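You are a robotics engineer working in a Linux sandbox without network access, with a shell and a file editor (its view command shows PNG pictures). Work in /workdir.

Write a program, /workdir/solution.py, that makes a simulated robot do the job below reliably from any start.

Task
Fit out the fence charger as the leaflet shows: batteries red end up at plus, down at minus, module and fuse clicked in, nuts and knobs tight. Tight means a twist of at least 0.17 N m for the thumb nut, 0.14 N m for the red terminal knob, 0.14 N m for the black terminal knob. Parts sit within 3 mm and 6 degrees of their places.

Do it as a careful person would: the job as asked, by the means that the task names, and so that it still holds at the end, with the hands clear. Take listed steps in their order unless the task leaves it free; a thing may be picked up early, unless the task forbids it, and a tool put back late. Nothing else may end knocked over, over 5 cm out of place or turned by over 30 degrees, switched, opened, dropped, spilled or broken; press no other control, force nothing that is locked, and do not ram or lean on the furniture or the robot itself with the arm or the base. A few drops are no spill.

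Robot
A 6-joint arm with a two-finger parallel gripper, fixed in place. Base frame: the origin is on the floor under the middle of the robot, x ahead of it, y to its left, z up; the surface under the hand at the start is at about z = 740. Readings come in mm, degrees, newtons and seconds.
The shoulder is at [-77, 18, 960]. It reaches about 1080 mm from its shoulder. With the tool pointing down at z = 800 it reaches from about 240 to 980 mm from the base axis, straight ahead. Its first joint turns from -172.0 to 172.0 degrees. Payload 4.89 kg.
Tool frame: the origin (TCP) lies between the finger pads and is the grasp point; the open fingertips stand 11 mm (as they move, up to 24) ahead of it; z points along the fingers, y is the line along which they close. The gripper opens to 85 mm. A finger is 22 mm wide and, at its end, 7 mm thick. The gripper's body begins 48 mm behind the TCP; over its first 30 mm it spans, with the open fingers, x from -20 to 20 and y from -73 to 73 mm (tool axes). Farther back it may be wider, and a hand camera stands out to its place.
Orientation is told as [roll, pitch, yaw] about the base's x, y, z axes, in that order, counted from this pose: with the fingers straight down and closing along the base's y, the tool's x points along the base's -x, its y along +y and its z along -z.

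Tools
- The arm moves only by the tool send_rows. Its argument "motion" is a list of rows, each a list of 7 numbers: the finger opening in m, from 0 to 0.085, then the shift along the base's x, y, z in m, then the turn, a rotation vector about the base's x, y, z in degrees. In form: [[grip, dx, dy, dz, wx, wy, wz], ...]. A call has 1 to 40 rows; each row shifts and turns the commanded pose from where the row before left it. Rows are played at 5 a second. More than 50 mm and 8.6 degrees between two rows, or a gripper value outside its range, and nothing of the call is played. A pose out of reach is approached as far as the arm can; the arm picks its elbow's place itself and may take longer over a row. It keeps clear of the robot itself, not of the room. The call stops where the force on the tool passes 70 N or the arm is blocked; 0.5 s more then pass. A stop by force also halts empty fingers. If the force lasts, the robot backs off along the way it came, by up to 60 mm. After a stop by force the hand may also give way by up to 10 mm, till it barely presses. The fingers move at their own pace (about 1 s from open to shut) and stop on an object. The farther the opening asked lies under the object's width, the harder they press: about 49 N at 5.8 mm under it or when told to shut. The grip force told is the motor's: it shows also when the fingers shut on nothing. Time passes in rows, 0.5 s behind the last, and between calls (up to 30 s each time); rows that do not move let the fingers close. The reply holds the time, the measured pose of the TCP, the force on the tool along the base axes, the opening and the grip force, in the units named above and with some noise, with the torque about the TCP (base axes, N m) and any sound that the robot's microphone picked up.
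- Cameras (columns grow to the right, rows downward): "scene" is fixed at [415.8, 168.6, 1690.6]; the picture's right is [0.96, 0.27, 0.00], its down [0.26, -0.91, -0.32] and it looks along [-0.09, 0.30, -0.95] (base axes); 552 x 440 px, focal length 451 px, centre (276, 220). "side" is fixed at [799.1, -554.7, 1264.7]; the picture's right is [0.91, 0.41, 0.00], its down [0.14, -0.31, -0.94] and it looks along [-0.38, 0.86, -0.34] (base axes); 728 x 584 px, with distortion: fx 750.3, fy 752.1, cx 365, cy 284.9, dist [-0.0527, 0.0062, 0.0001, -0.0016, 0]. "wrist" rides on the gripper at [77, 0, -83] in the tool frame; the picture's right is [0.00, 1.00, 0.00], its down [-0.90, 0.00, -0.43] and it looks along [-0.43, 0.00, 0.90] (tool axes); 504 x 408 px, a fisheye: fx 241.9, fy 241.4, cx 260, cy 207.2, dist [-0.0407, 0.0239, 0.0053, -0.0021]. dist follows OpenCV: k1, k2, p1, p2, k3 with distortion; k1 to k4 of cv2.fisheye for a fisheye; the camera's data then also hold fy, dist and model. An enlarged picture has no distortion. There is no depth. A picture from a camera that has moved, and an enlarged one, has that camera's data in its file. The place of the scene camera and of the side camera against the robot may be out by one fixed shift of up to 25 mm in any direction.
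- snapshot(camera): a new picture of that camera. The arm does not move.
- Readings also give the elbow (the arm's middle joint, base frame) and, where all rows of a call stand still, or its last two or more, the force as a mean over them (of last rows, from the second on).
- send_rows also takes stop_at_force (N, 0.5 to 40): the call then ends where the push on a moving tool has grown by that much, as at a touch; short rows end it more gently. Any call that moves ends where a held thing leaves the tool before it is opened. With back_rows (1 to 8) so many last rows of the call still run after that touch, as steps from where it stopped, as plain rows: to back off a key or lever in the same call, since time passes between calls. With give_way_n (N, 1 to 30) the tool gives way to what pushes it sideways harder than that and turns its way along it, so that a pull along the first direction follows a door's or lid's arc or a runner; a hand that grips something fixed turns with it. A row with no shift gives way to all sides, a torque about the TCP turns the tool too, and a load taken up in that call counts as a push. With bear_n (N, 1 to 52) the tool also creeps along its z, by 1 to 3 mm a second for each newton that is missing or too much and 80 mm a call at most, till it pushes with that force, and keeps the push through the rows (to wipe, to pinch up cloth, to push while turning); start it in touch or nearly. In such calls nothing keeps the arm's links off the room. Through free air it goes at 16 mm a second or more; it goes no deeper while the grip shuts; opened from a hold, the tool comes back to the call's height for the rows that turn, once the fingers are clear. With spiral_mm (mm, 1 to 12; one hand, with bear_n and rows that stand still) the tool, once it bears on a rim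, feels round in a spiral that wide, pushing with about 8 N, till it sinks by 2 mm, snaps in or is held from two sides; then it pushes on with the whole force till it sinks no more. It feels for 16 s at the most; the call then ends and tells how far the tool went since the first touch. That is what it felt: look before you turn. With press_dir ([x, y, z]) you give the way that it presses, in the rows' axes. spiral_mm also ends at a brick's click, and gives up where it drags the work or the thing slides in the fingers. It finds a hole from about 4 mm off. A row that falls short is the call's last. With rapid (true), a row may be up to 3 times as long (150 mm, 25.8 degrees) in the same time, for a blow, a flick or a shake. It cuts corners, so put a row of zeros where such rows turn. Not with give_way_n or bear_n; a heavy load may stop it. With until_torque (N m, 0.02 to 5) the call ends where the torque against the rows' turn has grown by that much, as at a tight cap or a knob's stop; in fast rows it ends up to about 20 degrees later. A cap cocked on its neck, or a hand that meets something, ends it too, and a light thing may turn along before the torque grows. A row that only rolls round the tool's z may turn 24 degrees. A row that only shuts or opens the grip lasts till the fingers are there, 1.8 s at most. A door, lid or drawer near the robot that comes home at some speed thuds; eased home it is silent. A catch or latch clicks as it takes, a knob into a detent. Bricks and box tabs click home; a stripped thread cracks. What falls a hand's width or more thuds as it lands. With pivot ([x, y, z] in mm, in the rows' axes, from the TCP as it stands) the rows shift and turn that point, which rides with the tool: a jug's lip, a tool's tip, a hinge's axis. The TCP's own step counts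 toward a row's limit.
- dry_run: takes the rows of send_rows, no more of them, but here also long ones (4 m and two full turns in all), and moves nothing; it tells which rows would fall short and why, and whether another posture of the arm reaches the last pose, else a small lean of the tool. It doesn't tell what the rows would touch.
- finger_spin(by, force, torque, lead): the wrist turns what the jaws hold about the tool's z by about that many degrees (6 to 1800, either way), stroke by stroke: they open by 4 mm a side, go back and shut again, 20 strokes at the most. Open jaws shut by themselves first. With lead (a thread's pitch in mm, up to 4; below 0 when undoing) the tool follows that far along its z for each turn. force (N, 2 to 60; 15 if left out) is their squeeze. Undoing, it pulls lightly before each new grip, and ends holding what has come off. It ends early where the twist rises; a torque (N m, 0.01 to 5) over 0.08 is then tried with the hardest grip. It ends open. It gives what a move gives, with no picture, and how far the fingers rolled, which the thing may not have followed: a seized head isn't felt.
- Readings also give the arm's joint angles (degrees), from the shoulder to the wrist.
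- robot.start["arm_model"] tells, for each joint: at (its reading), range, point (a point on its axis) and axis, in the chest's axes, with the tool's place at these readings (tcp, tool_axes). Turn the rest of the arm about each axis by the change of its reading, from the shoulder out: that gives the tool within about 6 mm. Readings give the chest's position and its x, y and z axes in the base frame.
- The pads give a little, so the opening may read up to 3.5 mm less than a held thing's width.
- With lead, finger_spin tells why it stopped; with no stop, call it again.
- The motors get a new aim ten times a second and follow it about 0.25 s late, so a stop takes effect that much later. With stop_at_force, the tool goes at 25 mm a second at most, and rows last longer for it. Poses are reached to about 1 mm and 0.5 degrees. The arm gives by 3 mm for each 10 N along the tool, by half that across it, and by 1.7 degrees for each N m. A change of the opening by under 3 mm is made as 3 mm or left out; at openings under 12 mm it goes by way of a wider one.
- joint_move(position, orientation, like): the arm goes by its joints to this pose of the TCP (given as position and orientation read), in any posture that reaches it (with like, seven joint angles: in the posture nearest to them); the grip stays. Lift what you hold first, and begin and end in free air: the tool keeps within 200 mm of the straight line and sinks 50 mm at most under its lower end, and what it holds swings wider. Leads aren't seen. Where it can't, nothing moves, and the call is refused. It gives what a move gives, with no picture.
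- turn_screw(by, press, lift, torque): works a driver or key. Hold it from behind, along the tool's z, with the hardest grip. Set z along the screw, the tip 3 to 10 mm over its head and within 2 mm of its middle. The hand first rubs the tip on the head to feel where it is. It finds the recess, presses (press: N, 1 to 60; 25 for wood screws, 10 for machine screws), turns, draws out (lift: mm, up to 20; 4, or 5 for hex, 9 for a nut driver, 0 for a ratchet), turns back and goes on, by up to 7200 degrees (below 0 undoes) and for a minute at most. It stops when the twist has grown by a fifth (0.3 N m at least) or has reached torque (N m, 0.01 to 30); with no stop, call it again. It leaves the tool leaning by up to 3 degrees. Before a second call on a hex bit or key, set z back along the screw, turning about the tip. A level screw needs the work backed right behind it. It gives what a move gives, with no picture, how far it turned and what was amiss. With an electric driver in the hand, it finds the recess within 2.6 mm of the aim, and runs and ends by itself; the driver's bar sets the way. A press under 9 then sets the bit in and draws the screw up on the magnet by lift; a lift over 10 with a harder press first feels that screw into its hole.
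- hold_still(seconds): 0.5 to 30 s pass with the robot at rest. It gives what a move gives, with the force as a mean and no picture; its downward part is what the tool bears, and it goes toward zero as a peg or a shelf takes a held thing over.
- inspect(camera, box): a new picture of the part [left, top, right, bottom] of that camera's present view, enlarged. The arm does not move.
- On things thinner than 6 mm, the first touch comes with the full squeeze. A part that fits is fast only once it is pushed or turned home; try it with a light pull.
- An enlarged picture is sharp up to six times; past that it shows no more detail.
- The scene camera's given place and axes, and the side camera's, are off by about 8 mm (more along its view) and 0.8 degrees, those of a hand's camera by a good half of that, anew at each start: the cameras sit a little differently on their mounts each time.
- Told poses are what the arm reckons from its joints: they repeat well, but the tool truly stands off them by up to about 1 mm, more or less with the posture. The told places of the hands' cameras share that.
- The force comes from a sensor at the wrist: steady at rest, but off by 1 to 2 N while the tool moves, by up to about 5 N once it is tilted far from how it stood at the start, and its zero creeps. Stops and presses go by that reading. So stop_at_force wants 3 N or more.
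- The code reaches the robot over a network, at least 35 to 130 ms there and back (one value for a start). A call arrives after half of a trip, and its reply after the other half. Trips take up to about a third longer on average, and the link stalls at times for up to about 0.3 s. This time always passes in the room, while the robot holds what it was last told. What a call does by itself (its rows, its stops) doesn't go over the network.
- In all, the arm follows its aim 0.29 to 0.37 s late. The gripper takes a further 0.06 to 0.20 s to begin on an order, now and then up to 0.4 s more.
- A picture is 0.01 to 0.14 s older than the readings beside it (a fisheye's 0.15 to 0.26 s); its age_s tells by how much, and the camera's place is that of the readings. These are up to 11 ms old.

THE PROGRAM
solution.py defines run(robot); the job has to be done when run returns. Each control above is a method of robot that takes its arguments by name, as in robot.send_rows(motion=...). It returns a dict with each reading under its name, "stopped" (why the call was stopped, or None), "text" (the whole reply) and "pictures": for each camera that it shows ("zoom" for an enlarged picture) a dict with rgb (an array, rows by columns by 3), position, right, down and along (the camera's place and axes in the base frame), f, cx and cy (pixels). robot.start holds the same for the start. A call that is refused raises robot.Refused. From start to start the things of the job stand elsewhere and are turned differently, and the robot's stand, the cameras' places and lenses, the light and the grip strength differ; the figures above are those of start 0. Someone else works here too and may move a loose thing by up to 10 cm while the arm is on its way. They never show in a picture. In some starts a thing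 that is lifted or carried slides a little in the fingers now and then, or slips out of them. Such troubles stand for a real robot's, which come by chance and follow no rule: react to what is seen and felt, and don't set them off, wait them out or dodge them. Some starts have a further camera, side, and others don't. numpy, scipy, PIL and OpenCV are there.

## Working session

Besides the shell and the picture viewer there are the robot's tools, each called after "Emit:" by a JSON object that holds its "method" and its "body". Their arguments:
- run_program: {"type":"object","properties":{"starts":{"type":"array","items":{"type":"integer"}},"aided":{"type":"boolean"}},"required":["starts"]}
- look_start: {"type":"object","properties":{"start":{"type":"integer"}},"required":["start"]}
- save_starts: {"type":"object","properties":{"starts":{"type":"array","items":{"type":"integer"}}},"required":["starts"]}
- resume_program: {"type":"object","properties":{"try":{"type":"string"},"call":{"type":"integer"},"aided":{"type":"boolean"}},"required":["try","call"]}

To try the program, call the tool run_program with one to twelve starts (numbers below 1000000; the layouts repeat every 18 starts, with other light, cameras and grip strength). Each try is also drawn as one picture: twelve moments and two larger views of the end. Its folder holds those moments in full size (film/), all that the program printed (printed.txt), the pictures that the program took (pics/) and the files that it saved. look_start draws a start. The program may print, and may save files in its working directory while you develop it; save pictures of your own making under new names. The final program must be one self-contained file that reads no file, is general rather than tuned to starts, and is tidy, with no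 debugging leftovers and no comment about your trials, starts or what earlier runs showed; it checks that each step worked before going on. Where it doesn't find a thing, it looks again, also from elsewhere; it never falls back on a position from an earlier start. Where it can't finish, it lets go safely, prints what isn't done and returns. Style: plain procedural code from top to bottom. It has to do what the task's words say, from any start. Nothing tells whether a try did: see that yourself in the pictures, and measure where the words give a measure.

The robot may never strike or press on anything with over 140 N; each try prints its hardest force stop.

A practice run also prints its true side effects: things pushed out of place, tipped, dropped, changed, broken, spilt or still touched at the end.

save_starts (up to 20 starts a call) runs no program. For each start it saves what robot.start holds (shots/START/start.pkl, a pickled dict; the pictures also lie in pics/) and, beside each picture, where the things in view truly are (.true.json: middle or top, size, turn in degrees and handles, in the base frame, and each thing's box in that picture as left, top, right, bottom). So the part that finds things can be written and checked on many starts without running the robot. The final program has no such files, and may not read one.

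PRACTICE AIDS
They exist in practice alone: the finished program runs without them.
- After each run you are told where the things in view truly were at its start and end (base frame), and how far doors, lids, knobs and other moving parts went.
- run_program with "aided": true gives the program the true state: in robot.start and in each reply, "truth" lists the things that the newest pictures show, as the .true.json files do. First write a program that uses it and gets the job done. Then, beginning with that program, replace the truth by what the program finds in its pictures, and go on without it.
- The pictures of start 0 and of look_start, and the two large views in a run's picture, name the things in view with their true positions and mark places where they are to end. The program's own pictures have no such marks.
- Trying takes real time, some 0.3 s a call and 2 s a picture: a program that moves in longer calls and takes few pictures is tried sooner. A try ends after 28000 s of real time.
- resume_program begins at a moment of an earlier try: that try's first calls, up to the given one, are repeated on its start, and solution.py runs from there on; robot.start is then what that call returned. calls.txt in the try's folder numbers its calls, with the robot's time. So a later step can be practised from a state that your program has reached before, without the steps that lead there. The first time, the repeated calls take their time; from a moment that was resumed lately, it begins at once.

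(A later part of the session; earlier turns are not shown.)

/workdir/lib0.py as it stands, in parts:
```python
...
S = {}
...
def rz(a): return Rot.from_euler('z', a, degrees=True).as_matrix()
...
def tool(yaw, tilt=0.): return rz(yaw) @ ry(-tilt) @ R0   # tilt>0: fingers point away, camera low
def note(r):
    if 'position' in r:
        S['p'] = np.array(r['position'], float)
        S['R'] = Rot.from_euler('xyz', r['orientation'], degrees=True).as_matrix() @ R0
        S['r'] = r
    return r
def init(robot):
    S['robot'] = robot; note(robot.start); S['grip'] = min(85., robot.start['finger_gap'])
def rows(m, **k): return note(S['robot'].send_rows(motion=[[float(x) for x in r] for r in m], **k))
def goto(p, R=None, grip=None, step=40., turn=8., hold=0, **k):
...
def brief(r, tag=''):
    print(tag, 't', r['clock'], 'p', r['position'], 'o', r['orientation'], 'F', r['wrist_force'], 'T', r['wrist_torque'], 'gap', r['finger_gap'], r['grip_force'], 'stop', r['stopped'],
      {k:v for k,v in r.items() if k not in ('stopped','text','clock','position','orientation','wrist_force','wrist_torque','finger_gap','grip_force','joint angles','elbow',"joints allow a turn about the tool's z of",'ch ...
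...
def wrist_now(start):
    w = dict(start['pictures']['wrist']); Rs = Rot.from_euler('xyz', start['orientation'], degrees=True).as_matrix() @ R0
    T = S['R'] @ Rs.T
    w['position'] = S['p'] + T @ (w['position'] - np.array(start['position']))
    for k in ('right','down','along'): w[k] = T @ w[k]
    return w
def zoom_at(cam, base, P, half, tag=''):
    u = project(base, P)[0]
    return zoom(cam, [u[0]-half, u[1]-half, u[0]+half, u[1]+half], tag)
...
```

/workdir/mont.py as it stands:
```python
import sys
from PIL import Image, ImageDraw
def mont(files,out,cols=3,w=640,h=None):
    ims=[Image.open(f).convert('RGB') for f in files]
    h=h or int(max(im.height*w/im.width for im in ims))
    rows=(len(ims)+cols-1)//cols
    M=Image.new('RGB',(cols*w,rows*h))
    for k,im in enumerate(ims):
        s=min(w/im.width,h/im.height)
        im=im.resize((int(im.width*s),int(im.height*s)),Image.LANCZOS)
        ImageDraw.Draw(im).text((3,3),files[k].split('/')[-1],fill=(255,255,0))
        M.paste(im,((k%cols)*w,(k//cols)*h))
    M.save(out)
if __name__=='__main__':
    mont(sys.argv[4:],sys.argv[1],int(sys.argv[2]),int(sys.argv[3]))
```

View /workdir/v/a.png

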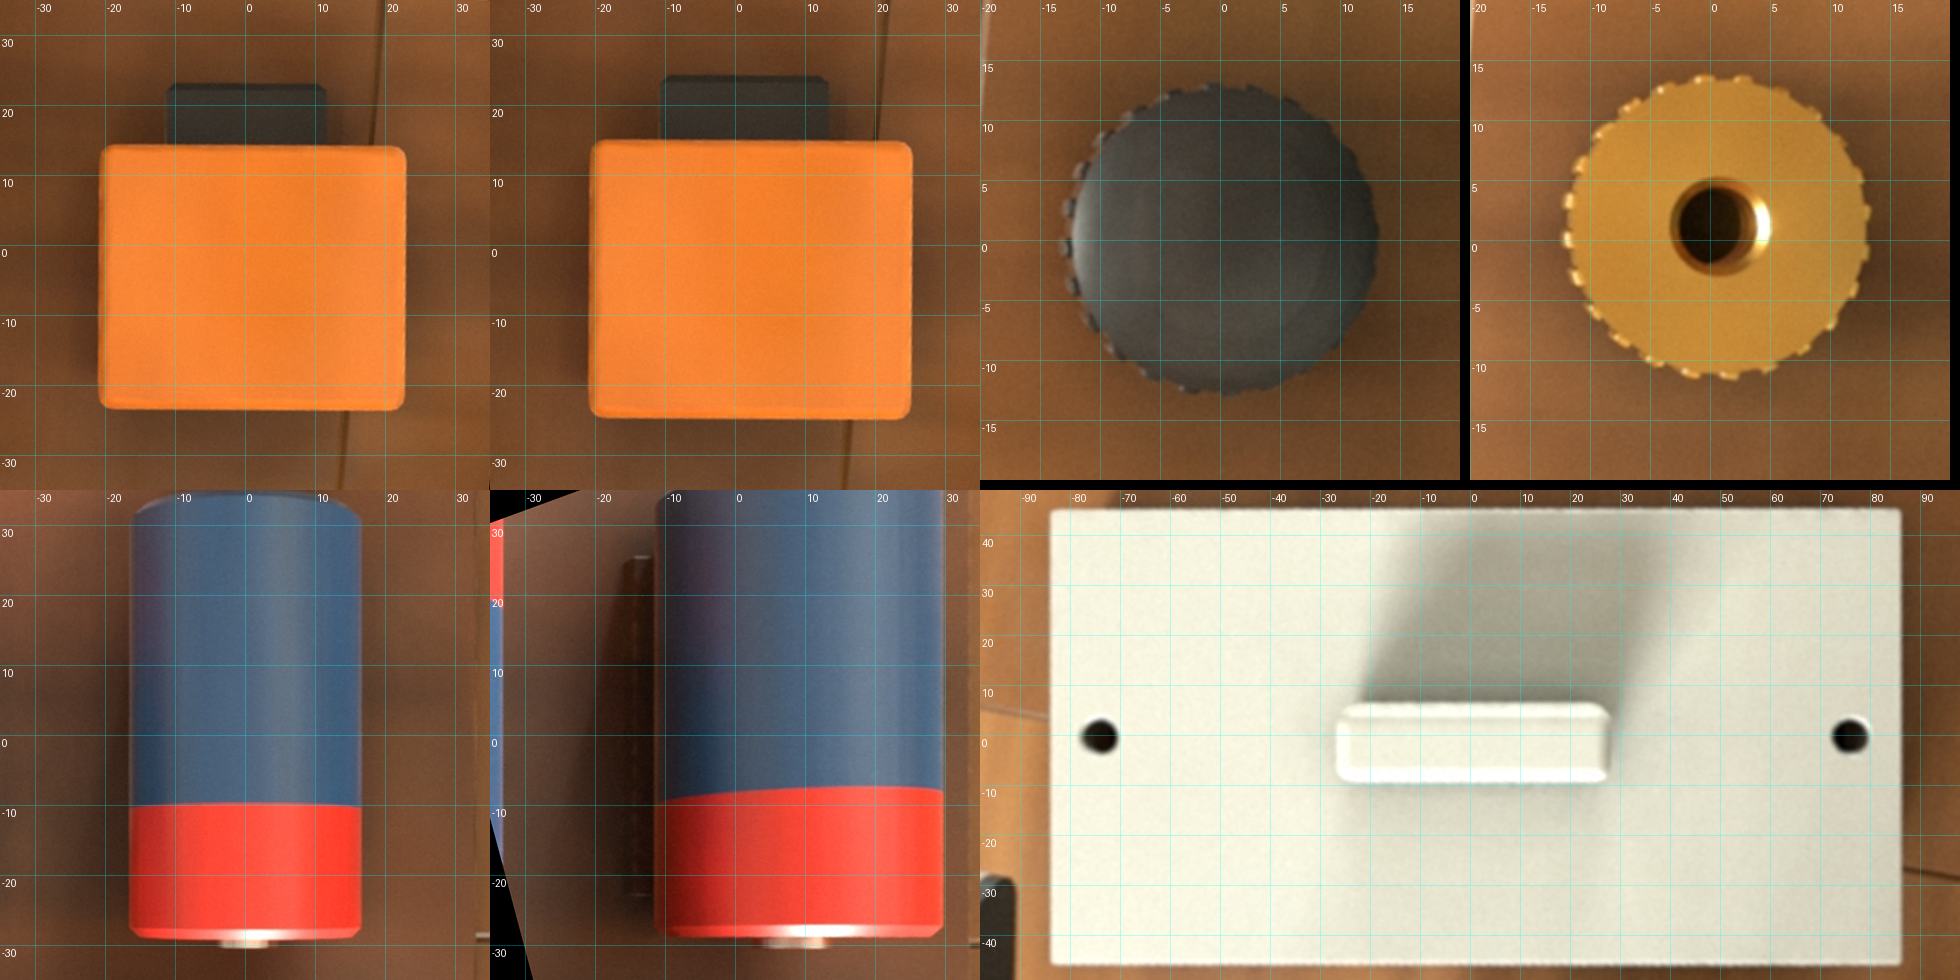

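View /workdir/v/b.png

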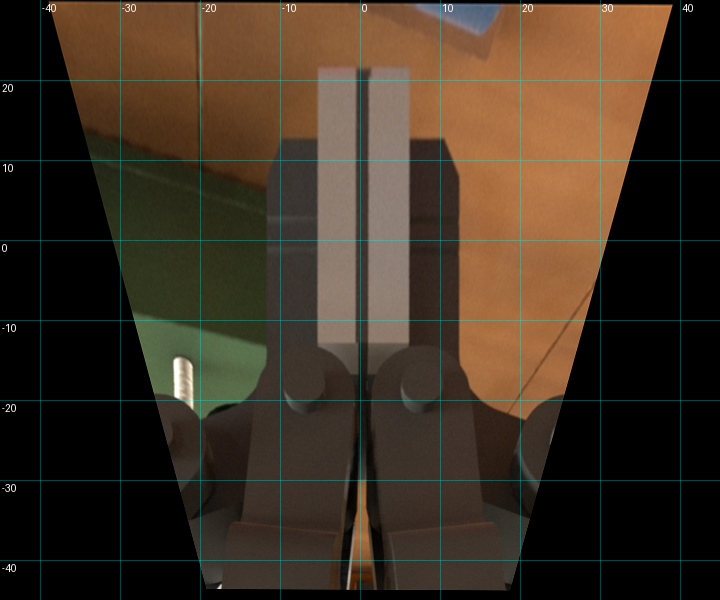

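```bash
cd /workdir; cat >> lib0.py <<'EOF'
def sweep(p, yaw, tilt, grip=None, step=40., hold=0):
    if grip is not None: S['grip']=grip
    y0,t0=S.get('yt',(0.,0.)); p0=S['p'].copy(); p=np.array(p,float)
    n=int(max(1,np.ceil(np.linalg.norm(p-p0)/step),np.ceil(np.hypot(yaw-y0,tilt-t0)/7.5)))
    m=[]; Rp=S['R']
    for i in range(1,n+1):
        R=tool(y0+(yaw-y0)*i/n,t0+(tilt-t0)*i/n); m.append([S['grip']/1000,*((p-p0)/n/1000),*Rot.from_matrix(R@Rp.T).as_rotvec(degrees=True)]); Rp=R
    m+=[[S['grip']/1000,0,0,0,0,0,0]]*hold
    while m:
        r=rows(m[:40]); m=m[40:]
        if r['stopped']: break
    S['yt']=(yaw,tilt); return r
def jaws(g,n=1):
    S['grip']=g; return rows([[g/1000,0,0,0,0,0,0]]*n)
Z=np.array([0,0,1.])
def hd(a): return rz(a)[:,0]
CASE=np.array([392.9,506.8,788.]); CR=rz(-45.92)
def cp(x,y,z=0): return CASE+CR@np.array([x,y,z])
def side(P,half=45,tag='side'): return zoom_at('side',S['robot'].start['pictures']['side'],P,half,tag)
def wz(P,half=70,tag='wz'): return zoom_at('wrist',wrist_now(S['robot'].start),P,half,tag)
EOF
cat > solution.py <<'EOF'
import sys; sys.path.insert(0,'/workdir')
from lib0 import *
def run(robot):
    init(robot)
    B=[np.array(t['centre']) for t in robot.start['truth'] if t['name']=='battery']
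    # touch the table with shut fingers
    brief(sweep([250,330,790],45,0,grip=0,hold=2),'above')
    brief(goto([250,330,755],step=2,stop_at_force=5),'touch'); brief(robot.hold_still(seconds=.5))
    brief(sweep([250,330,900],45,0,grip=50))
    plan=[(2,(-107.2,-23.6),-45),(0,(-107.2,23.6),-45),(1,(-12.8,-23.6),135),(5,(-60,23.6),-75),(3,(-60,-23.6),-75),(4,(-12.8,23.6),135)]
    for k,(i,(hx,hy),yaw) in enumerate(plan):
        g=B[i]+hd(45)*(-30.5+5)+Z*15
        sweep(g+Z*90,45,35,grip=44)
        goto(g+Z*30,tool(45,35)); 
        brief(goto(g,tool(45,35),step=5,stop_at_force=8,hold=1),'down')
        brief(jaws(20),'shut'); q=S['p'].copy(); ax=S['R'].T@hd(45); tip=S['R'].T@(B[i]+hd(45)*30.5-q); tip[1]=0
        if k<2: side(g); 
        brief(goto(g+Z*130),'lift')
        if k<2: wz(S['p']+S['R']@[0,0,20],90)
        R=tool(yaw,-55); h=cp(hx,hy)
        sweep(h+Z*60-R@tip,yaw,-55)
        goto(h+Z*6-R@tip,R,step=15,hold=1); brief(goto(h+Z*6-R@tip,R,hold=2),'hover'); print(S['r']['joint angles'])
        if k<3: side(h+Z*30); wz(h+Z*20,110)
        brief(goto(h-Z*12-R@tip,R,step=2,stop_at_force=6,hold=2),'in'); print('depth',(h-(S['p']+S['R']@tip)).round(1))
        brief(jaws(41),'open')
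        brief(goto(S['p']+Z*70),'up')
        print([t['centre'] for t in robot.snapshot(camera='scene')['truth'] if t['name']=='battery'])
    sweep(cp(-60,0,170),45,0); side(cp(-60,0,20),60)
EOF
```

```text
(no output)
```

Emit:
{"method": "run_program", "body": {"starts": [0], "aided": true}}

```text
start 0: the program ran to its end; ended at 164 s after 88 calls; force stops 0; side effects: none; picture: runs/004_start0/film.png
truly, at the start (base frame, mm): fence charger case middle [393.0, 506.0, 785.0], turned -46.0 degrees; battery middle [114.0, 713.0, 762.0], turned -45.0 degrees; battery middle [153.0, 672.0, 762.0], turned -45.0 degrees; battery middle [192.0, 633.0, 762.0], turned -45.0 degrees; battery middle [179.0, 778.0, 762.0], turned -45.0 degrees; battery middle [219.0, 738.0, 762.0], turned -45.0 degrees; battery middle [257.0, 698.0, 762.0], turned -45.0 degrees; battery cover middle [456.0, 234.0, 761.0], turned 145.0 degrees; thumb nut middle [149.0, 567.0, 747.0], turned -100.0 degrees; thumb nut middle [215.0, 529.0, 747.0], turned -35.0 degrees; red terminal knob middle [231.0, 434.0, 751.0], turned 68.0 degrees; black terminal knob middle [319.0, 424.0, 751.0], turned 8.0 degrees; pulse module middle [548.0, 535.0, 755.0], turned 50.0 degrees; blade fuse middle [523.0, 346.0, 762.0], turned -45.0 degrees
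truly, at the end (base frame, mm): fence charger case middle [393.0, 506.0, 785.0], turned -46.0 degrees; battery middle [335.0, 599.0, 779.0], turned -143.0 degrees; battery middle [367.0, 498.0, 779.0], turned 46.0 degrees; battery middle [302.0, 566.0, 779.0], turned -141.0 degrees; battery middle [334.0, 533.0, 779.0], turned -168.0 degrees; battery middle [401.0, 531.0, 779.0], turned 43.0 degrees; battery middle [368.0, 566.0, 779.0], turned -167.0 degrees; battery cover middle [456.0, 234.0, 761.0], turned 145.0 degrees; thumb nut middle [149.0, 567.0, 747.0], turned -100.0 degrees; thumb nut middle [215.0, 529.0, 747.0], turned -35.0 degrees; red terminal knob middle [231.0, 434.0, 751.0], turned 68.0 degrees; black terminal knob middle [319.0, 424.0, 751.0], turned 8.0 degrees; pulse module middle [548.0, 535.0, 755.0], turned 50.0 degrees; blade fuse middle [523.0, 346.0, 762.0], turned -45.0 degrees; leaflet middle [607.0, 714.0, 873.0], turned -43.0 degrees
8.0, 762.0], [219.0, 738.0, 762.0], [368.0, 566.0, 779.0]]
down t 117.0 p [161.3, 760.1, 777.4] o [0.1, -35.1, 44.6] F [-1.0, -1.1, 1.6] T [0.03, 0.0, 0.06] gap 43.5 0.0 stop None 
shut t 118.6 p [161.3, 760.1, 777.4] o [0.1, -35.1, 44.6] F [-0.9, -0.9, 1.5] T [0.03, 0.01, 0.05] gap 32.7 48.9 stop None {'mean force': [-0.9, -0.97, 1.66]}
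lift t 120.2 p [160.8, 760.2, 907.2] o [0.1, -35.0, 44.6] F [-0.6, -1.3, -0.3] T [0.05, 0.03, 0.07] gap 32.7 48.9 stop None 
hover t 128.3 p [338.1, 518.5, 849.7] o [0.1, 54.8, -74.7] F [-0.7, -1.5, -1.1] T [0.09, -0.07, -0.06] gap 32.7 49.1 stop None {'mean force': [-0.66, -1.67, -1.18]}
[28.1, 30.3, 0.0, 129.5, 177.4, 37.2, 111.6]
in t 131.5 p [338.4, 518.6, 831.6] o [0.0, 55.2, -75.3] F [-1.2, -2.0, -0.6] T [-0.03, -0.12, -0.12] gap 32.7 48.4 stop None {'mean force': [-0.98, -2.21, -0.53]}
depth [-0.2 -0.3 12. ]
open t 133.4 p [338.4, 518.6, 831.6] o [0.0, 55.2, -75.3] F [-0.8, -1.6, 0.7] T [0.05, -0.08, -0.09] gap 40.8 0.1 stop None {'mean force': [-1.0, -1.66, 0.55]}
up t 134.6 p [338.3, 518.6, 901.7] o [0.0, 55.1, -75.4] F [-0.3, -0.9, 0.2] T [0.06, -0.02, -0.01] gap 40.8 0.1 stop None 
[[335.0, 599.0, 779.0], [367.0, 498.0, 779.0], [302.0, 566.0, 779.0], [334.0, 533.0, 779.0], [219.0, 738.0, 762.0], [368.0, 566.0, 779.0]]
down t 143.1 p [200.2, 719.5, 776.9] o [0.0, -34.6, 45.0] F [-0.3, -1.4, 1.9] T [0.06, 0.09, 0.13] gap 43.5 0.1 stop None 
shut t 144.7 p [201.1, 719.8, 777.1] o [0.6, -34.9, 44.7] F [-0.9, -0.4, 3.0] T [-0.02, 0.07, 0.07] gap 32.7 48.8 stop None {'mean force': [-0.71, -0.85, 2.14]}
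lift t 146.3 p [200.4, 720.2, 907.2] o [0.5, -34.8, 44.7] F [-0.8, -1.6, -0.5] T [0.09, -0.01, 0.09] gap 32.7 48.8 stop None 
hover t 153.8 p [390.0, 542.9, 850.2] o [-0.4, 55.1, 134.7] F [-0.1, 0.0, 0.9] T [0.17, 0.23, -0.02] gap 32.7 48.5 stop None {'mean force': [-0.32, -0.02, 0.76]}
[63.6, 43.6, 0.0, 83.8, 103.0, 141.1, -59.5]
in t 157.0 p [390.4, 542.8, 832.1] o [0.6, 55.0, 135.5] F [-0.2, -2.6, 1.4] T [0.02, 0.17, -0.03] gap 32.7 48.9 stop None {'mean force': [-0.3, -1.29, 1.02]}
depth [ 0.2  0.5 12. ]
open t 158.4 p [390.4, 542.9, 832.2] o [0.6, 55.0, 135.5] F [-0.4, -0.1, 2.0] T [0.15, 0.16, 0.03] gap 40.8 0.1 stop None {'mean force': [-0.39, -0.43, 1.81]}
up t 159.6 p [390.3, 543.0, 902.0] o [0.6, 55.0, 135.5] F [-0.3, 0.1, 2.2] T [0.15, 0.18, -0.02] gap 40.8 0.1 stop None 
[[335.0, 599.0, 779.0], [367.0, 498.0, 779.0], [302.0, 566.0, 779.0], [334.0, 533.0, 779.0], [401.0, 531.0, 779.0], [368.0, 566.0, 779.0]]
```

```bash
cd /workdir; head -14 runs/004_start0/printed.txt | cut -c1-200; P=runs/004_start0/pics; F=($(ls $P/*zoom.png)); python3 mont.py v/a.png 4 480 ${F[@]:0:4} ${F[@]:6:2} ${F[@]:9:2}
```

```text
above t 3.4 p [249.8, 329.6, 789.6] o [0.1, -0.2, 45.0] F [0.3, 0.1, -0.4] T [-0.02, 0.04, 0.0] gap 0.0 37.2 stop None {'mean force': [0.99, -0.49, -0.56]}
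touch t 7.3 p [250.3, 329.7, 763.7] o [0.1, -0.2, 45.0] F [-0.1, -0.7, 0.9] T [0.06, 0.05, 0.01] gap 0.0 37.2 stop stopped in row 16: the force on the tool changed by as much as was asked; the command
 t 8.4 p [250.3, 329.7, 763.7] o [0.1, -0.2, 45.0] F [0.3, -0.4, 0.1] T [0.04, 0.05, 0.02] gap 0.0 36.9 stop None {'mean force': [0.32, -0.48, 0.09]}
 t 10.0 p [249.3, 330.3, 900.0] o [-0.1, 0.2, 45.0] F [-0.3, -0.4, -0.4] T [0.05, -0.04, -0.02] gap 50.0 0.1 stop None 
down t 15.9 p [173.7, 615.2, 776.6] o [-0.2, -35.2, 45.3] F [-0.4, -1.0, 1.0] T [0.05, 0.03, 0.08] gap 44.0 0.1 stop None 
shut t 17.5 p [173.9, 615.2, 776.8] o [0.0, -34.9, 45.2] F [0.0, -1.3, 0.6] T [0.11, 0.12, 0.15] gap 32.7 48.8 stop None {'mean force': [-0.06, -1.21, 0.58]}
lift t 19.3 p [173.8, 614.6, 907.3] o [0.0, -34.8, 45.2] F [-0.8, -1.8, -1.2] T [0.17, -0.04, 0.1] gap 32.7 48.6 stop None 
hover t 26.9 p [312.3, 557.2, 849.4] o [-0.1, 55.3, -44.9] F [-0.8, -1.3, -2.3] T [0.16, 0.0, -0.15] gap 32.7 48.6 stop None {'mean force': [-0.89, -1.32, -2.12]}
[33.2, 31.0, 0.0, 110.7, 124.9, 36.5, 69.4]
in t 30.2 p [311.4, 557.0, 833.2] o [0.3, 54.8, -44.8] F [1.6, -3.3, -0.3] T [0.0, -0.11, -0.08] gap 32.7 49.4 stop None {'mean force': [1.52, -3.09, -0.66]}
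depth [ 0.1  0.  10.8]
open t 31.6 p [310.8, 557.2, 832.6] o [0.3, 54.9, -44.8] F [-0.5, -1.1, -0.1] T [0.1, -0.04, -0.1] gap 40.8 0.0 stop None {'mean force': [0.04, -1.49, -0.43]}
up t 32.8 p [310.5, 556.6, 902.8] o [0.3, 54.8, -44.9] F [-0.8, -1.2, -0.9] T [0.18, 0.01, -0.14] gap 40.8 0.1 stop None 
[[114.0, 713.0, 762.0], [153.0, 672.0, 762.0], [302.0, 566.0, 779.0], [179.0, 778.0, 762.0], [219.0, 738.0, 762.0], [257.0, 698.0, 762.0]]
```

View /workdir/v/a.png

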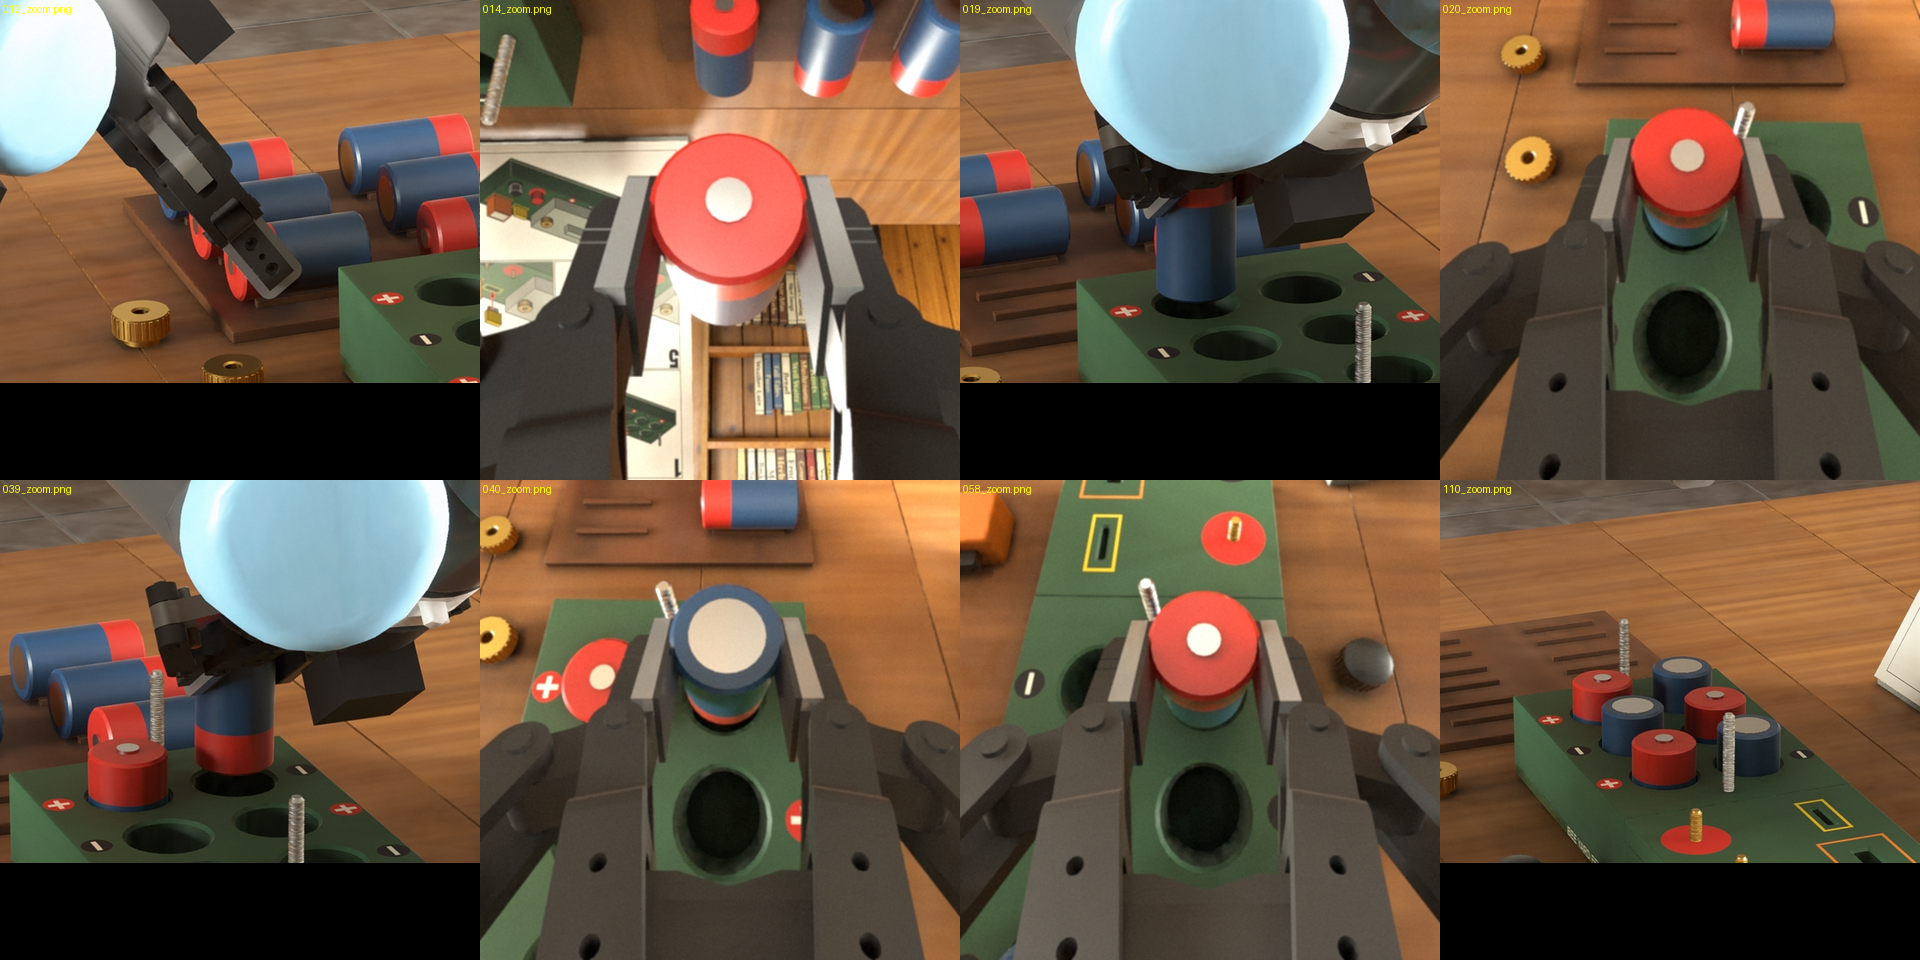

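```bash
cd /workdir; cat >> lib0.py <<'EOF'
import pickle as _pk
def resume(robot, yt):
    init(robot); S['yt']=yt; st=_pk.load(open('/workdir/shots/0/start.pkl','rb'))
    S['st']=st
def side(P,half=45,tag='side'): return zoom_at('side',S['st']['pictures']['side'],P,half,tag)
def wz(P,half=70,tag='wz'): return zoom_at('wrist',wrist_now(S['st']),P,half,tag)
def tr(name): return [(t['centre'],t['yaw'],t['tilt']) for t in S['robot'].snapshot(camera='side')['truth'] if t['name']==name]
EOF
cat > solution.py <<'EOF'
import sys; sys.path.insert(0,'/workdir')
from lib0 import *
def run(robot):
    resume(robot,(45,0))
    g=np.array([455.3,235.1,793.])
    sweep(g+Z*150,-34.9,0,grip=30); goto(g+Z*20,tool(-34.9)); brief(goto(g,tool(-34.9),step=5,stop_at_force=6,hold=1),'down')
    brief(jaws(0),'shut'); brief(goto(g+Z*110,step=20),'lift'); wz(S['p']+S['R']@[40,0,30],150)
    h=cp(-60,0,26.5+26.5); R=tool(-45.92)
    sweep(h+Z*70,-45.92,0); goto(h+Z*24,R,hold=1); brief(goto(h+Z*24,R,hold=2),'hover'); wz(S['p']+S['R']@[76,0,26],50); wz(S['p']+S['R']@[40,0,30],150); side(h)
    brief(goto(h-Z*3,R,step=2,stop_at_force=8,hold=2),'in'); print(S['r']['text'], h)
    brief(jaws(30)); goto(S['p']+Z*80); print(tr('battery cover'))
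    for n,x in (([215,529.3],16),([149,567.3],-136)):
        g=np.r_[n,740+23.7+3]
        sweep(g+Z*130,45,0,grip=36); goto(g+Z*20,tool(45)); brief(goto(g,tool(45),step=5,stop_at_force=6,hold=1),'down')
        brief(jaws(0),'shut'); brief(goto(g+Z*130),'lift'); wz(S['p']+S['R']@[0,0,20],50)
        h=cp(x,0,42+23.7+3); R=tool(45)
        sweep(h+Z*40,45,0); goto(h+Z*5,R,hold=1); brief(goto(h+Z*5,R,hold=2),'hover'); wz(S['p']+S['R']@[0,0,30],60)
        brief(goto(h-Z*15,R,step=1,stop_at_force=5,hold=2),'on'); print(h, tr('thumb nut')); side(h-Z*20,30)
        for k in range(4):
            r=note(robot.finger_spin(by=1800,force=15,torque=0.25,lead=1.0)); brief(r,'spin'); print(tr('thumb nut'))
            if k==0: print(r['text'])
            if r['stopped']: break
        side(h-Z*20,30); S['grip']=36; jaws(36); goto(S['p']+Z*60); S['yt']=(S['r']['orientation'][2],0)
EOF
```

```text
(no output)
```

Emit:
{"method": "resume_program", "body": {"try": "004_start0", "call": 88, "aided": true}}

```text
start 0: the program ran to its end; ended at 322 s after 54 calls; force stops 0; side effects: none; picture: runs/005_start0/film.png
truly, at the start (base frame, mm): fence charger case middle [393.0, 506.0, 785.0], turned -46.0 degrees; battery middle [114.0, 713.0, 762.0], turned -45.0 degrees; battery middle [153.0, 672.0, 762.0], turned -45.0 degrees; battery middle [192.0, 633.0, 762.0], turned -45.0 degrees; battery middle [179.0, 778.0, 762.0], turned -45.0 degrees; battery middle [219.0, 738.0, 762.0], turned -45.0 degrees; battery middle [257.0, 698.0, 762.0], turned -45.0 degrees; battery cover middle [456.0, 234.0, 761.0], turned 145.0 degrees; thumb nut middle [149.0, 567.0, 747.0], turned -100.0 degrees; thumb nut middle [215.0, 529.0, 747.0], turned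 -35.0 degrees; red terminal knob middle [231.0, 434.0, 751.0], turned 68.0 degrees; black terminal knob middle [319.0, 424.0, 751.0], turned 8.0 degrees; pulse module middle [548.0, 535.0, 755.0], turned 50.0 degrees; blade fuse middle [523.0, 346.0, 762.0], turned -45.0 degrees
truly, at the end (base frame, mm): fence charger case middle [393.0, 506.0, 785.0], turned -46.0 degrees; battery cover middle [352.0, 549.0, 809.0], turned 134.0 degrees; thumb nut middle [298.0, 603.0, 825.0], turned -82.0 degrees; thumb nut middle [214.0, 529.0, 747.0], turned -29.0 degrees; red terminal knob middle [231.0, 434.0, 751.0], turned 68.0 degrees; black terminal knob middle [319.0, 424.0, 751.0], turned 8.0 degrees; pulse module middle [548.0, 535.0, 755.0], turned 50.0 degrees; blade fuse middle [523.0, 346.0, 762.0], turned -45.0 degrees; leaflet middle [607.0, 714.0, 873.0], turned -43.0 degrees
53.6]
orientation: [-0.2, 0.1, 44.9]
wrist_force: [0.4, -0.3, 1.0]
mean force: [0.47, -0.32, 0.99]
wrist_torque: [0.0, 0.04, 0.01]
finger_gap: 0.0
grip_force: 38.3
joint angles: [42.5, 25.7, 0.0, 103.4, 129.0, 90.2, -2.4]
elbow: [190.9, 129.0, 1343.1]
chest position: [-0.2, -0.0, 960.2]
chest axes: [[1.0, 0.0, 0.0], [0.0, 1.0, 0.0], [0.0, 0.0, 1.0]]
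fingers rolled: 0.0
strokes: 0
stopped: the jaws are shut, and hold nothing
down t 216.8 p [148.9, 567.4, 766.8] o [-0.2, 0.1, 44.9] F [0.4, -0.4, 0.5] T [0.03, 0.05, 0.01] gap 35.9 0.1 stop None 
shut t 218.4 p [148.8, 567.4, 766.8] o [-0.2, 0.1, 44.9] F [0.2, -0.1, 0.5] T [0.02, 0.04, 0.0] gap 24.0 48.6 stop None {'mean force': [0.31, -0.17, 0.51]}
lift t 220.0 p [148.8, 567.3, 896.9] o [-0.2, 0.1, 44.9] F [0.0, 0.0, -0.1] T [-0.04, 0.0, 0.01] gap 24.0 49.1 stop None 
hover t 224.3 p [298.2, 604.7, 861.8] o [-0.1, 0.0, 45.2] F [0.6, 0.4, 0.1] T [-0.08, 0.07, 0.02] gap 24.0 48.2 stop None {'mean force': [0.64, 0.35, -0.18]}
on t 227.3 p [298.2, 604.2, 854.8] o [-0.1, 0.0, 45.2] F [0.6, -0.9, -0.7] T [-0.01, 0.07, 0.0] gap 24.0 48.7 stop stopped in row 11: the force on the tool changed by as much as was asked; the commanded pose now lies on the row's line, as far along as the tool got {'stopped in row 11': "the force on the tool changed by as much as was asked; the commanded pose now lies on the row's line, as far along as the tool got"}
[298.28995701 604.49820758 856.7       ] [([298.0, 604.0, 835.0], -100.0, 0), ([214.0, 529.0, 747.0], -29.0, 0)]
spin t 292.4 p [298.4, 603.3, 853.3] o [0.2, -0.6, -95.0] F [-0.1, 0.1, 0.0] T [-0.03, -0.02, 0.0] gap 35.6 0.0 stop None {'mean force': [-0.07, 0.35, -0.07], 'fingers rolled': 1040.0, 'strokes': 7}
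[([298.0, 603.0, 825.0], -73.0, 0), ([214.0, 529.0, 747.0], -29.0, 0)]
clock: 292.4
position: [298.4, 603.3, 853.3]
orientation: [0.2, -0.6, -95.0]
wrist_force: [-0.1, 0.1, 0.0]
mean force: [-0.07, 0.35, -0.07]
wrist_torque: [-0.03, -0.02, 0.0]
finger_gap: 35.6
grip_force: 0.0
joint angles: [56.7, 30.9, 0.0, 94.7, 125.2, 90.4, 151.7]
elbow: [174.0, 186.1, 1325.0]
chest position: [-0.2, -0.0, 960.2]
chest axes: [[1.0, 0.0, 0.0], [0.0, 1.0, 0.0], [0.0, 0.0, 1.0]]
fingers rolled: 1040.0
strokes: 7
spin t 318.4 p [298.2, 602.9, 855.7] o [0.2, 0.6, 71.4] F [1.2, -0.1, 0.0] T [-0.05, 0.17, 0.01] gap 0.0 38.8 stop the grip shut on nothing {'mean force': [1.48, 0.1, 0.69], 'fingers rolled': 8.0, 'strokes': 1}
[([298.0, 603.0, 825.0], -81.0, 0), ([214.0, 529.0, 747.0], -29.0, 0)]
```

```bash
cd /workdir; grep -E "^(down|shut|lift|hover|in|on|spin|\[)" runs/005_start0/printed.txt | head -14 | cut -c1-260; P=runs/005_start0/pics; F=($(ls $P/*zoom.png)); echo ${#F[@]}; python3 mont.py v/a.png 4 480 ${F[@]:0:12}; cat runs/005_start0/calls.txt | tail -56 | tr '\n' ';'
```

```text
down t 170.2 p [455.8, 235.1, 793.2] o [-0.4, -0.3, -35.0] F [0.6, -0.8, 1.1] T [0.08, 0.08, 0.0] gap 29.7 0.1 stop None 
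shut t 171.8 p [455.6, 235.1, 793.2] o [-0.4, -0.3, -35.0] F [0.5, -0.4, 1.4] T [0.02, 0.08, 0.01] gap 14.0 48.3 stop None {'mean force': [0.47, -0.52, 1.4]}
lift t 173.8 p [455.1, 235.1, 903.0] o [-0.4, -0.2, -35.0] F [0.0, -0.2, -1.0] T [0.0, 0.0, 0.0] gap 14.0 48.5 stop None 
hover t 179.4 p [351.3, 550.3, 864.8] o [0.0, -0.1, -46.1] F [0.5, -0.1, -0.7] T [-0.03, 0.07, 0.02] gap 14.0 48.2 stop None {'mean force': [0.28, -0.09, -0.88]}
in t 183.9 p [351.6, 549.7, 841.2] o [-0.2, -0.3, -45.8] F [-1.5, -2.9, 6.7] T [-0.2, 0.4, -0.05] gap 14.0 49.3 stop None {'mean force': [-0.55, -2.01, 4.86]}
[([352.0, 549.0, 809.0], 134.0, 0)]
down t 194.5 p [215.5, 528.9, 767.4] o [0.2, 0.1, 44.8] F [0.8, -0.2, 1.1] T [-0.01, 0.11, 0.0] gap 35.9 0.1 stop None 
shut t 196.1 p [215.4, 528.9, 767.4] o [0.2, 0.1, 45.4] F [0.4, -0.3, 0.9] T [0.02, 0.07, 0.0] gap 24.0 48.6 stop None {'mean force': [0.48, -0.33, 0.95]}
lift t 197.7 p [215.3, 529.2, 895.6] o [-0.2, 0.1, 45.4] F [0.3, 0.4, -0.2] T [-0.09, 0.04, 0.01] gap 0.0 16.3 stop stopped in row 4: the held thing left the tool; the commanded pose is now the measured one {'stopped in row 4': 'the held thing left the tool; t
hover t 202.3 p [403.7, 495.3, 861.7] o [-0.2, 0.1, 44.9] F [0.2, -0.1, -0.2] T [0.01, 0.01, 0.0] gap 0.0 37.2 stop None {'mean force': [0.34, -0.07, -0.03]}
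on t 205.4 p [403.8, 495.2, 853.6] o [-0.2, 0.1, 44.9] F [0.8, -0.1, 1.3] T [0.01, 0.08, 0.01] gap 0.0 39.0 stop stopped in row 12: the force on the tool changed by as much as was asked; the commanded pose now lies on the row's line, as far along as the tool g
[404.03059329 495.30609323 856.7       ] [([149.0, 567.0, 747.0], -100.0, 0), ([214.0, 529.0, 747.0], -29.0, 0)]
spin t 208.0 p [403.8, 495.2, 853.6] o [-0.2, 0.1, 44.9] F [0.4, -0.3, 1.0] T [0.0, 0.04, 0.01] gap 0.0 38.3 stop the jaws are shut, and hold nothing {'mean force': [0.47, -0.32, 0.99], 'fingers rolled': 0.0, 'strokes': 0}
[([149.0, 567.0, 747.0], -100.0, 0), ([214.0, 529.0, 747.0], -29.0, 0)]
13
87 163.6 s send_rows;88 163.8 s inspect;89 166.8 s send_rows;90 168.4 s send_rows;91 170.2 s send_rows;92 171.8 s send_rows;93 173.8 s send_rows;94 174.0 s inspect;95 176.6 s send_rows;96 178.0 s send_rows;97 179.4 s send_rows;98 179.6 s inspect;99 179.7 s inspect;100 179.9 s inspect;101 183.9 s send_rows;102 186.2 s send_rows;103 187.4 s send_rows;104 187.6 s snapshot;105 191.0 s send_rows;106 192.5 s send_rows;107 194.5 s send_rows;108 196.1 s send_rows;109 197.7 s send_rows;110 197.8 s inspect;111 199.7 s send_rows;112 200.9 s send_rows;113 202.3 s send_rows;114 202.4 s inspect;115 205.4 s send_rows;116 205.5 s snapshot;117 205.7 s inspect;118 208.0 s finger_spin;119 208.1 s snapshot;120 208.3 s inspect;121 209.9 s send_rows;122 211.1 s send_rows;123 213.3 s send_rows;124 214.7 s send_rows;125 216.8 s send_rows;126 218.4 s send_rows;127 220.0 s send_rows;128 220.1 s inspect;129 221.7 s send_rows;130 222.9 s send_rows;131 224.3 s send_rows;132 224.5 s inspect;133 227.3 s send_rows;134 227.4 s snapshot;135 227.6 s inspect;136 292.4 s finger_spin;137 292.6 s snapshot;138 318.4 s finger_spin;139 318.6 s snapshot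;140 318.7 s inspect;141 320.4 s send_rows;142 321.6 s send_rows;
```

View /workdir/v/a.png

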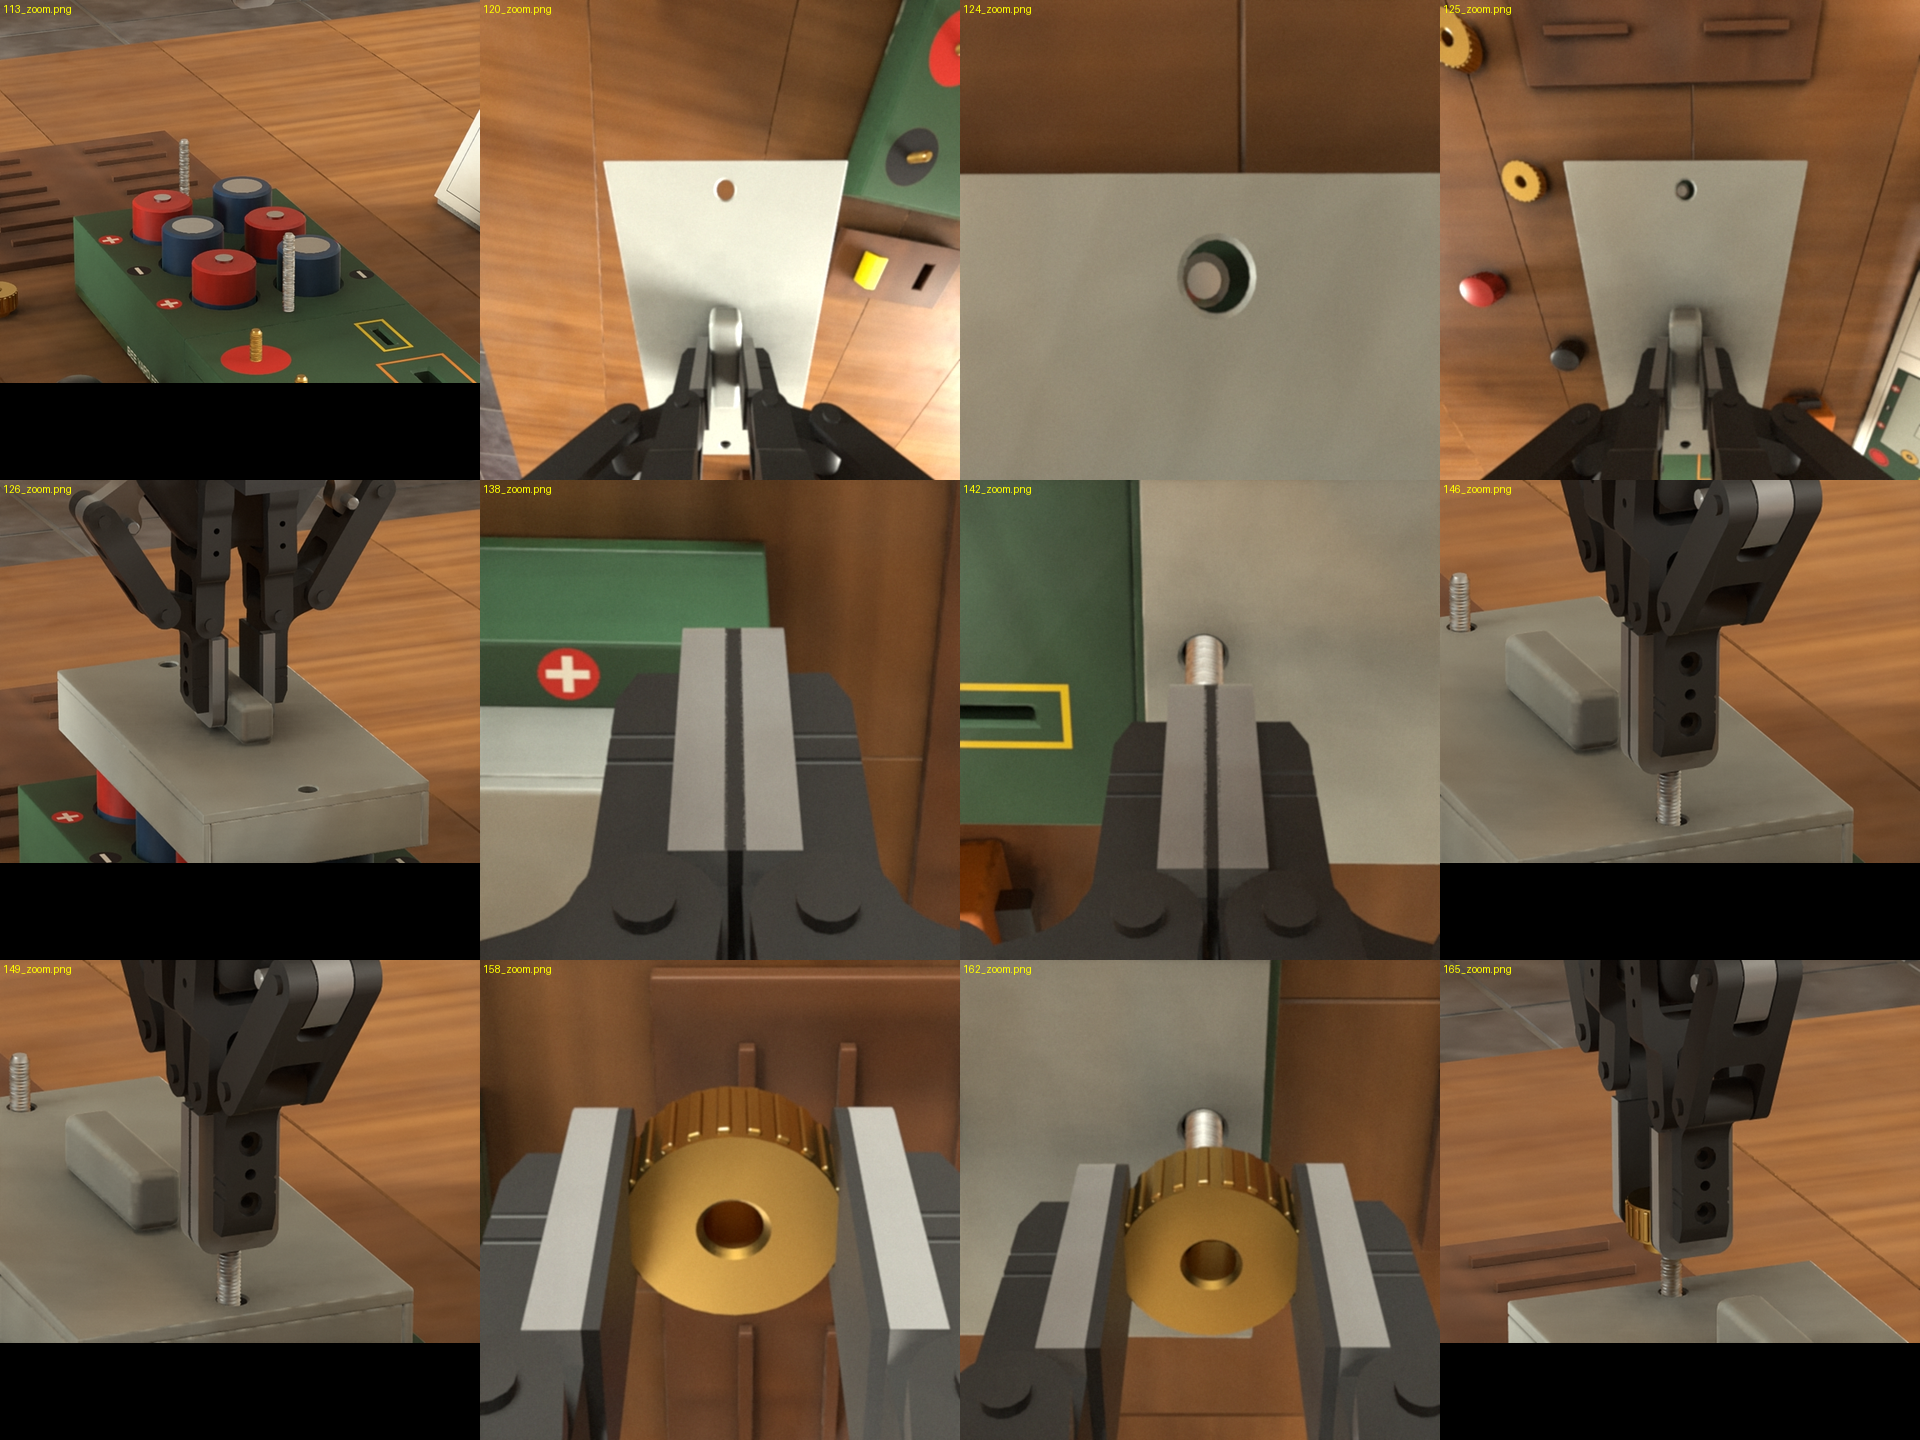

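```bash
cd /workdir; cat > solution.py <<'EOF'
import sys,time; sys.path.insert(0,'/workdir')
from lib0 import *
def run(robot):
    init(robot) if 'position' in robot.start else None
    S['robot']=robot; note(robot.hold_still(seconds=.5)); S['st']=pickle.load(open('/workdir/shots/0/start.pkl','rb')); S['grip']=0
    h=cp(-136,0,35)
    def b(r,t): print(t,r['clock'],r['position'],r['orientation'],r['wrist_force'],r['wrist_torque'][2],r['finger_gap'],r['stopped'],r.get('fingers rolled'),tr('thumb nut')[0], round(time.time()-t0))
    t0=time.time()
    for k in range(3):
        b(rows([[0,0,0,0,0,0,-15]]*4,bear_n=4),'turn')
    b(jaws(34),'open'); side(h,20)
    for k in range(12):
        z=tr('thumb nut')[0][0][2]
        R=tool(120); sweep_=S['r']['orientation'][2]; S['yt']=(sweep_,0)
        sweep([298.2,604.4,max(z-7+3,817)+23.7],120,0); goto([298.2,604.4,max(z-7+3,817)+23.7],R); jaws(0)
        r=rows([[0,0,0,0,0,0,-12]]*15,bear_n=3,until_torque=0.12); b(r,'turn'); 
        if k in (0,1,5): side(h,20)
        if r['stopped']: print(r['text']); break
        jaws(34)
    side(h,20)
EOF
```

```text
(no output)
```

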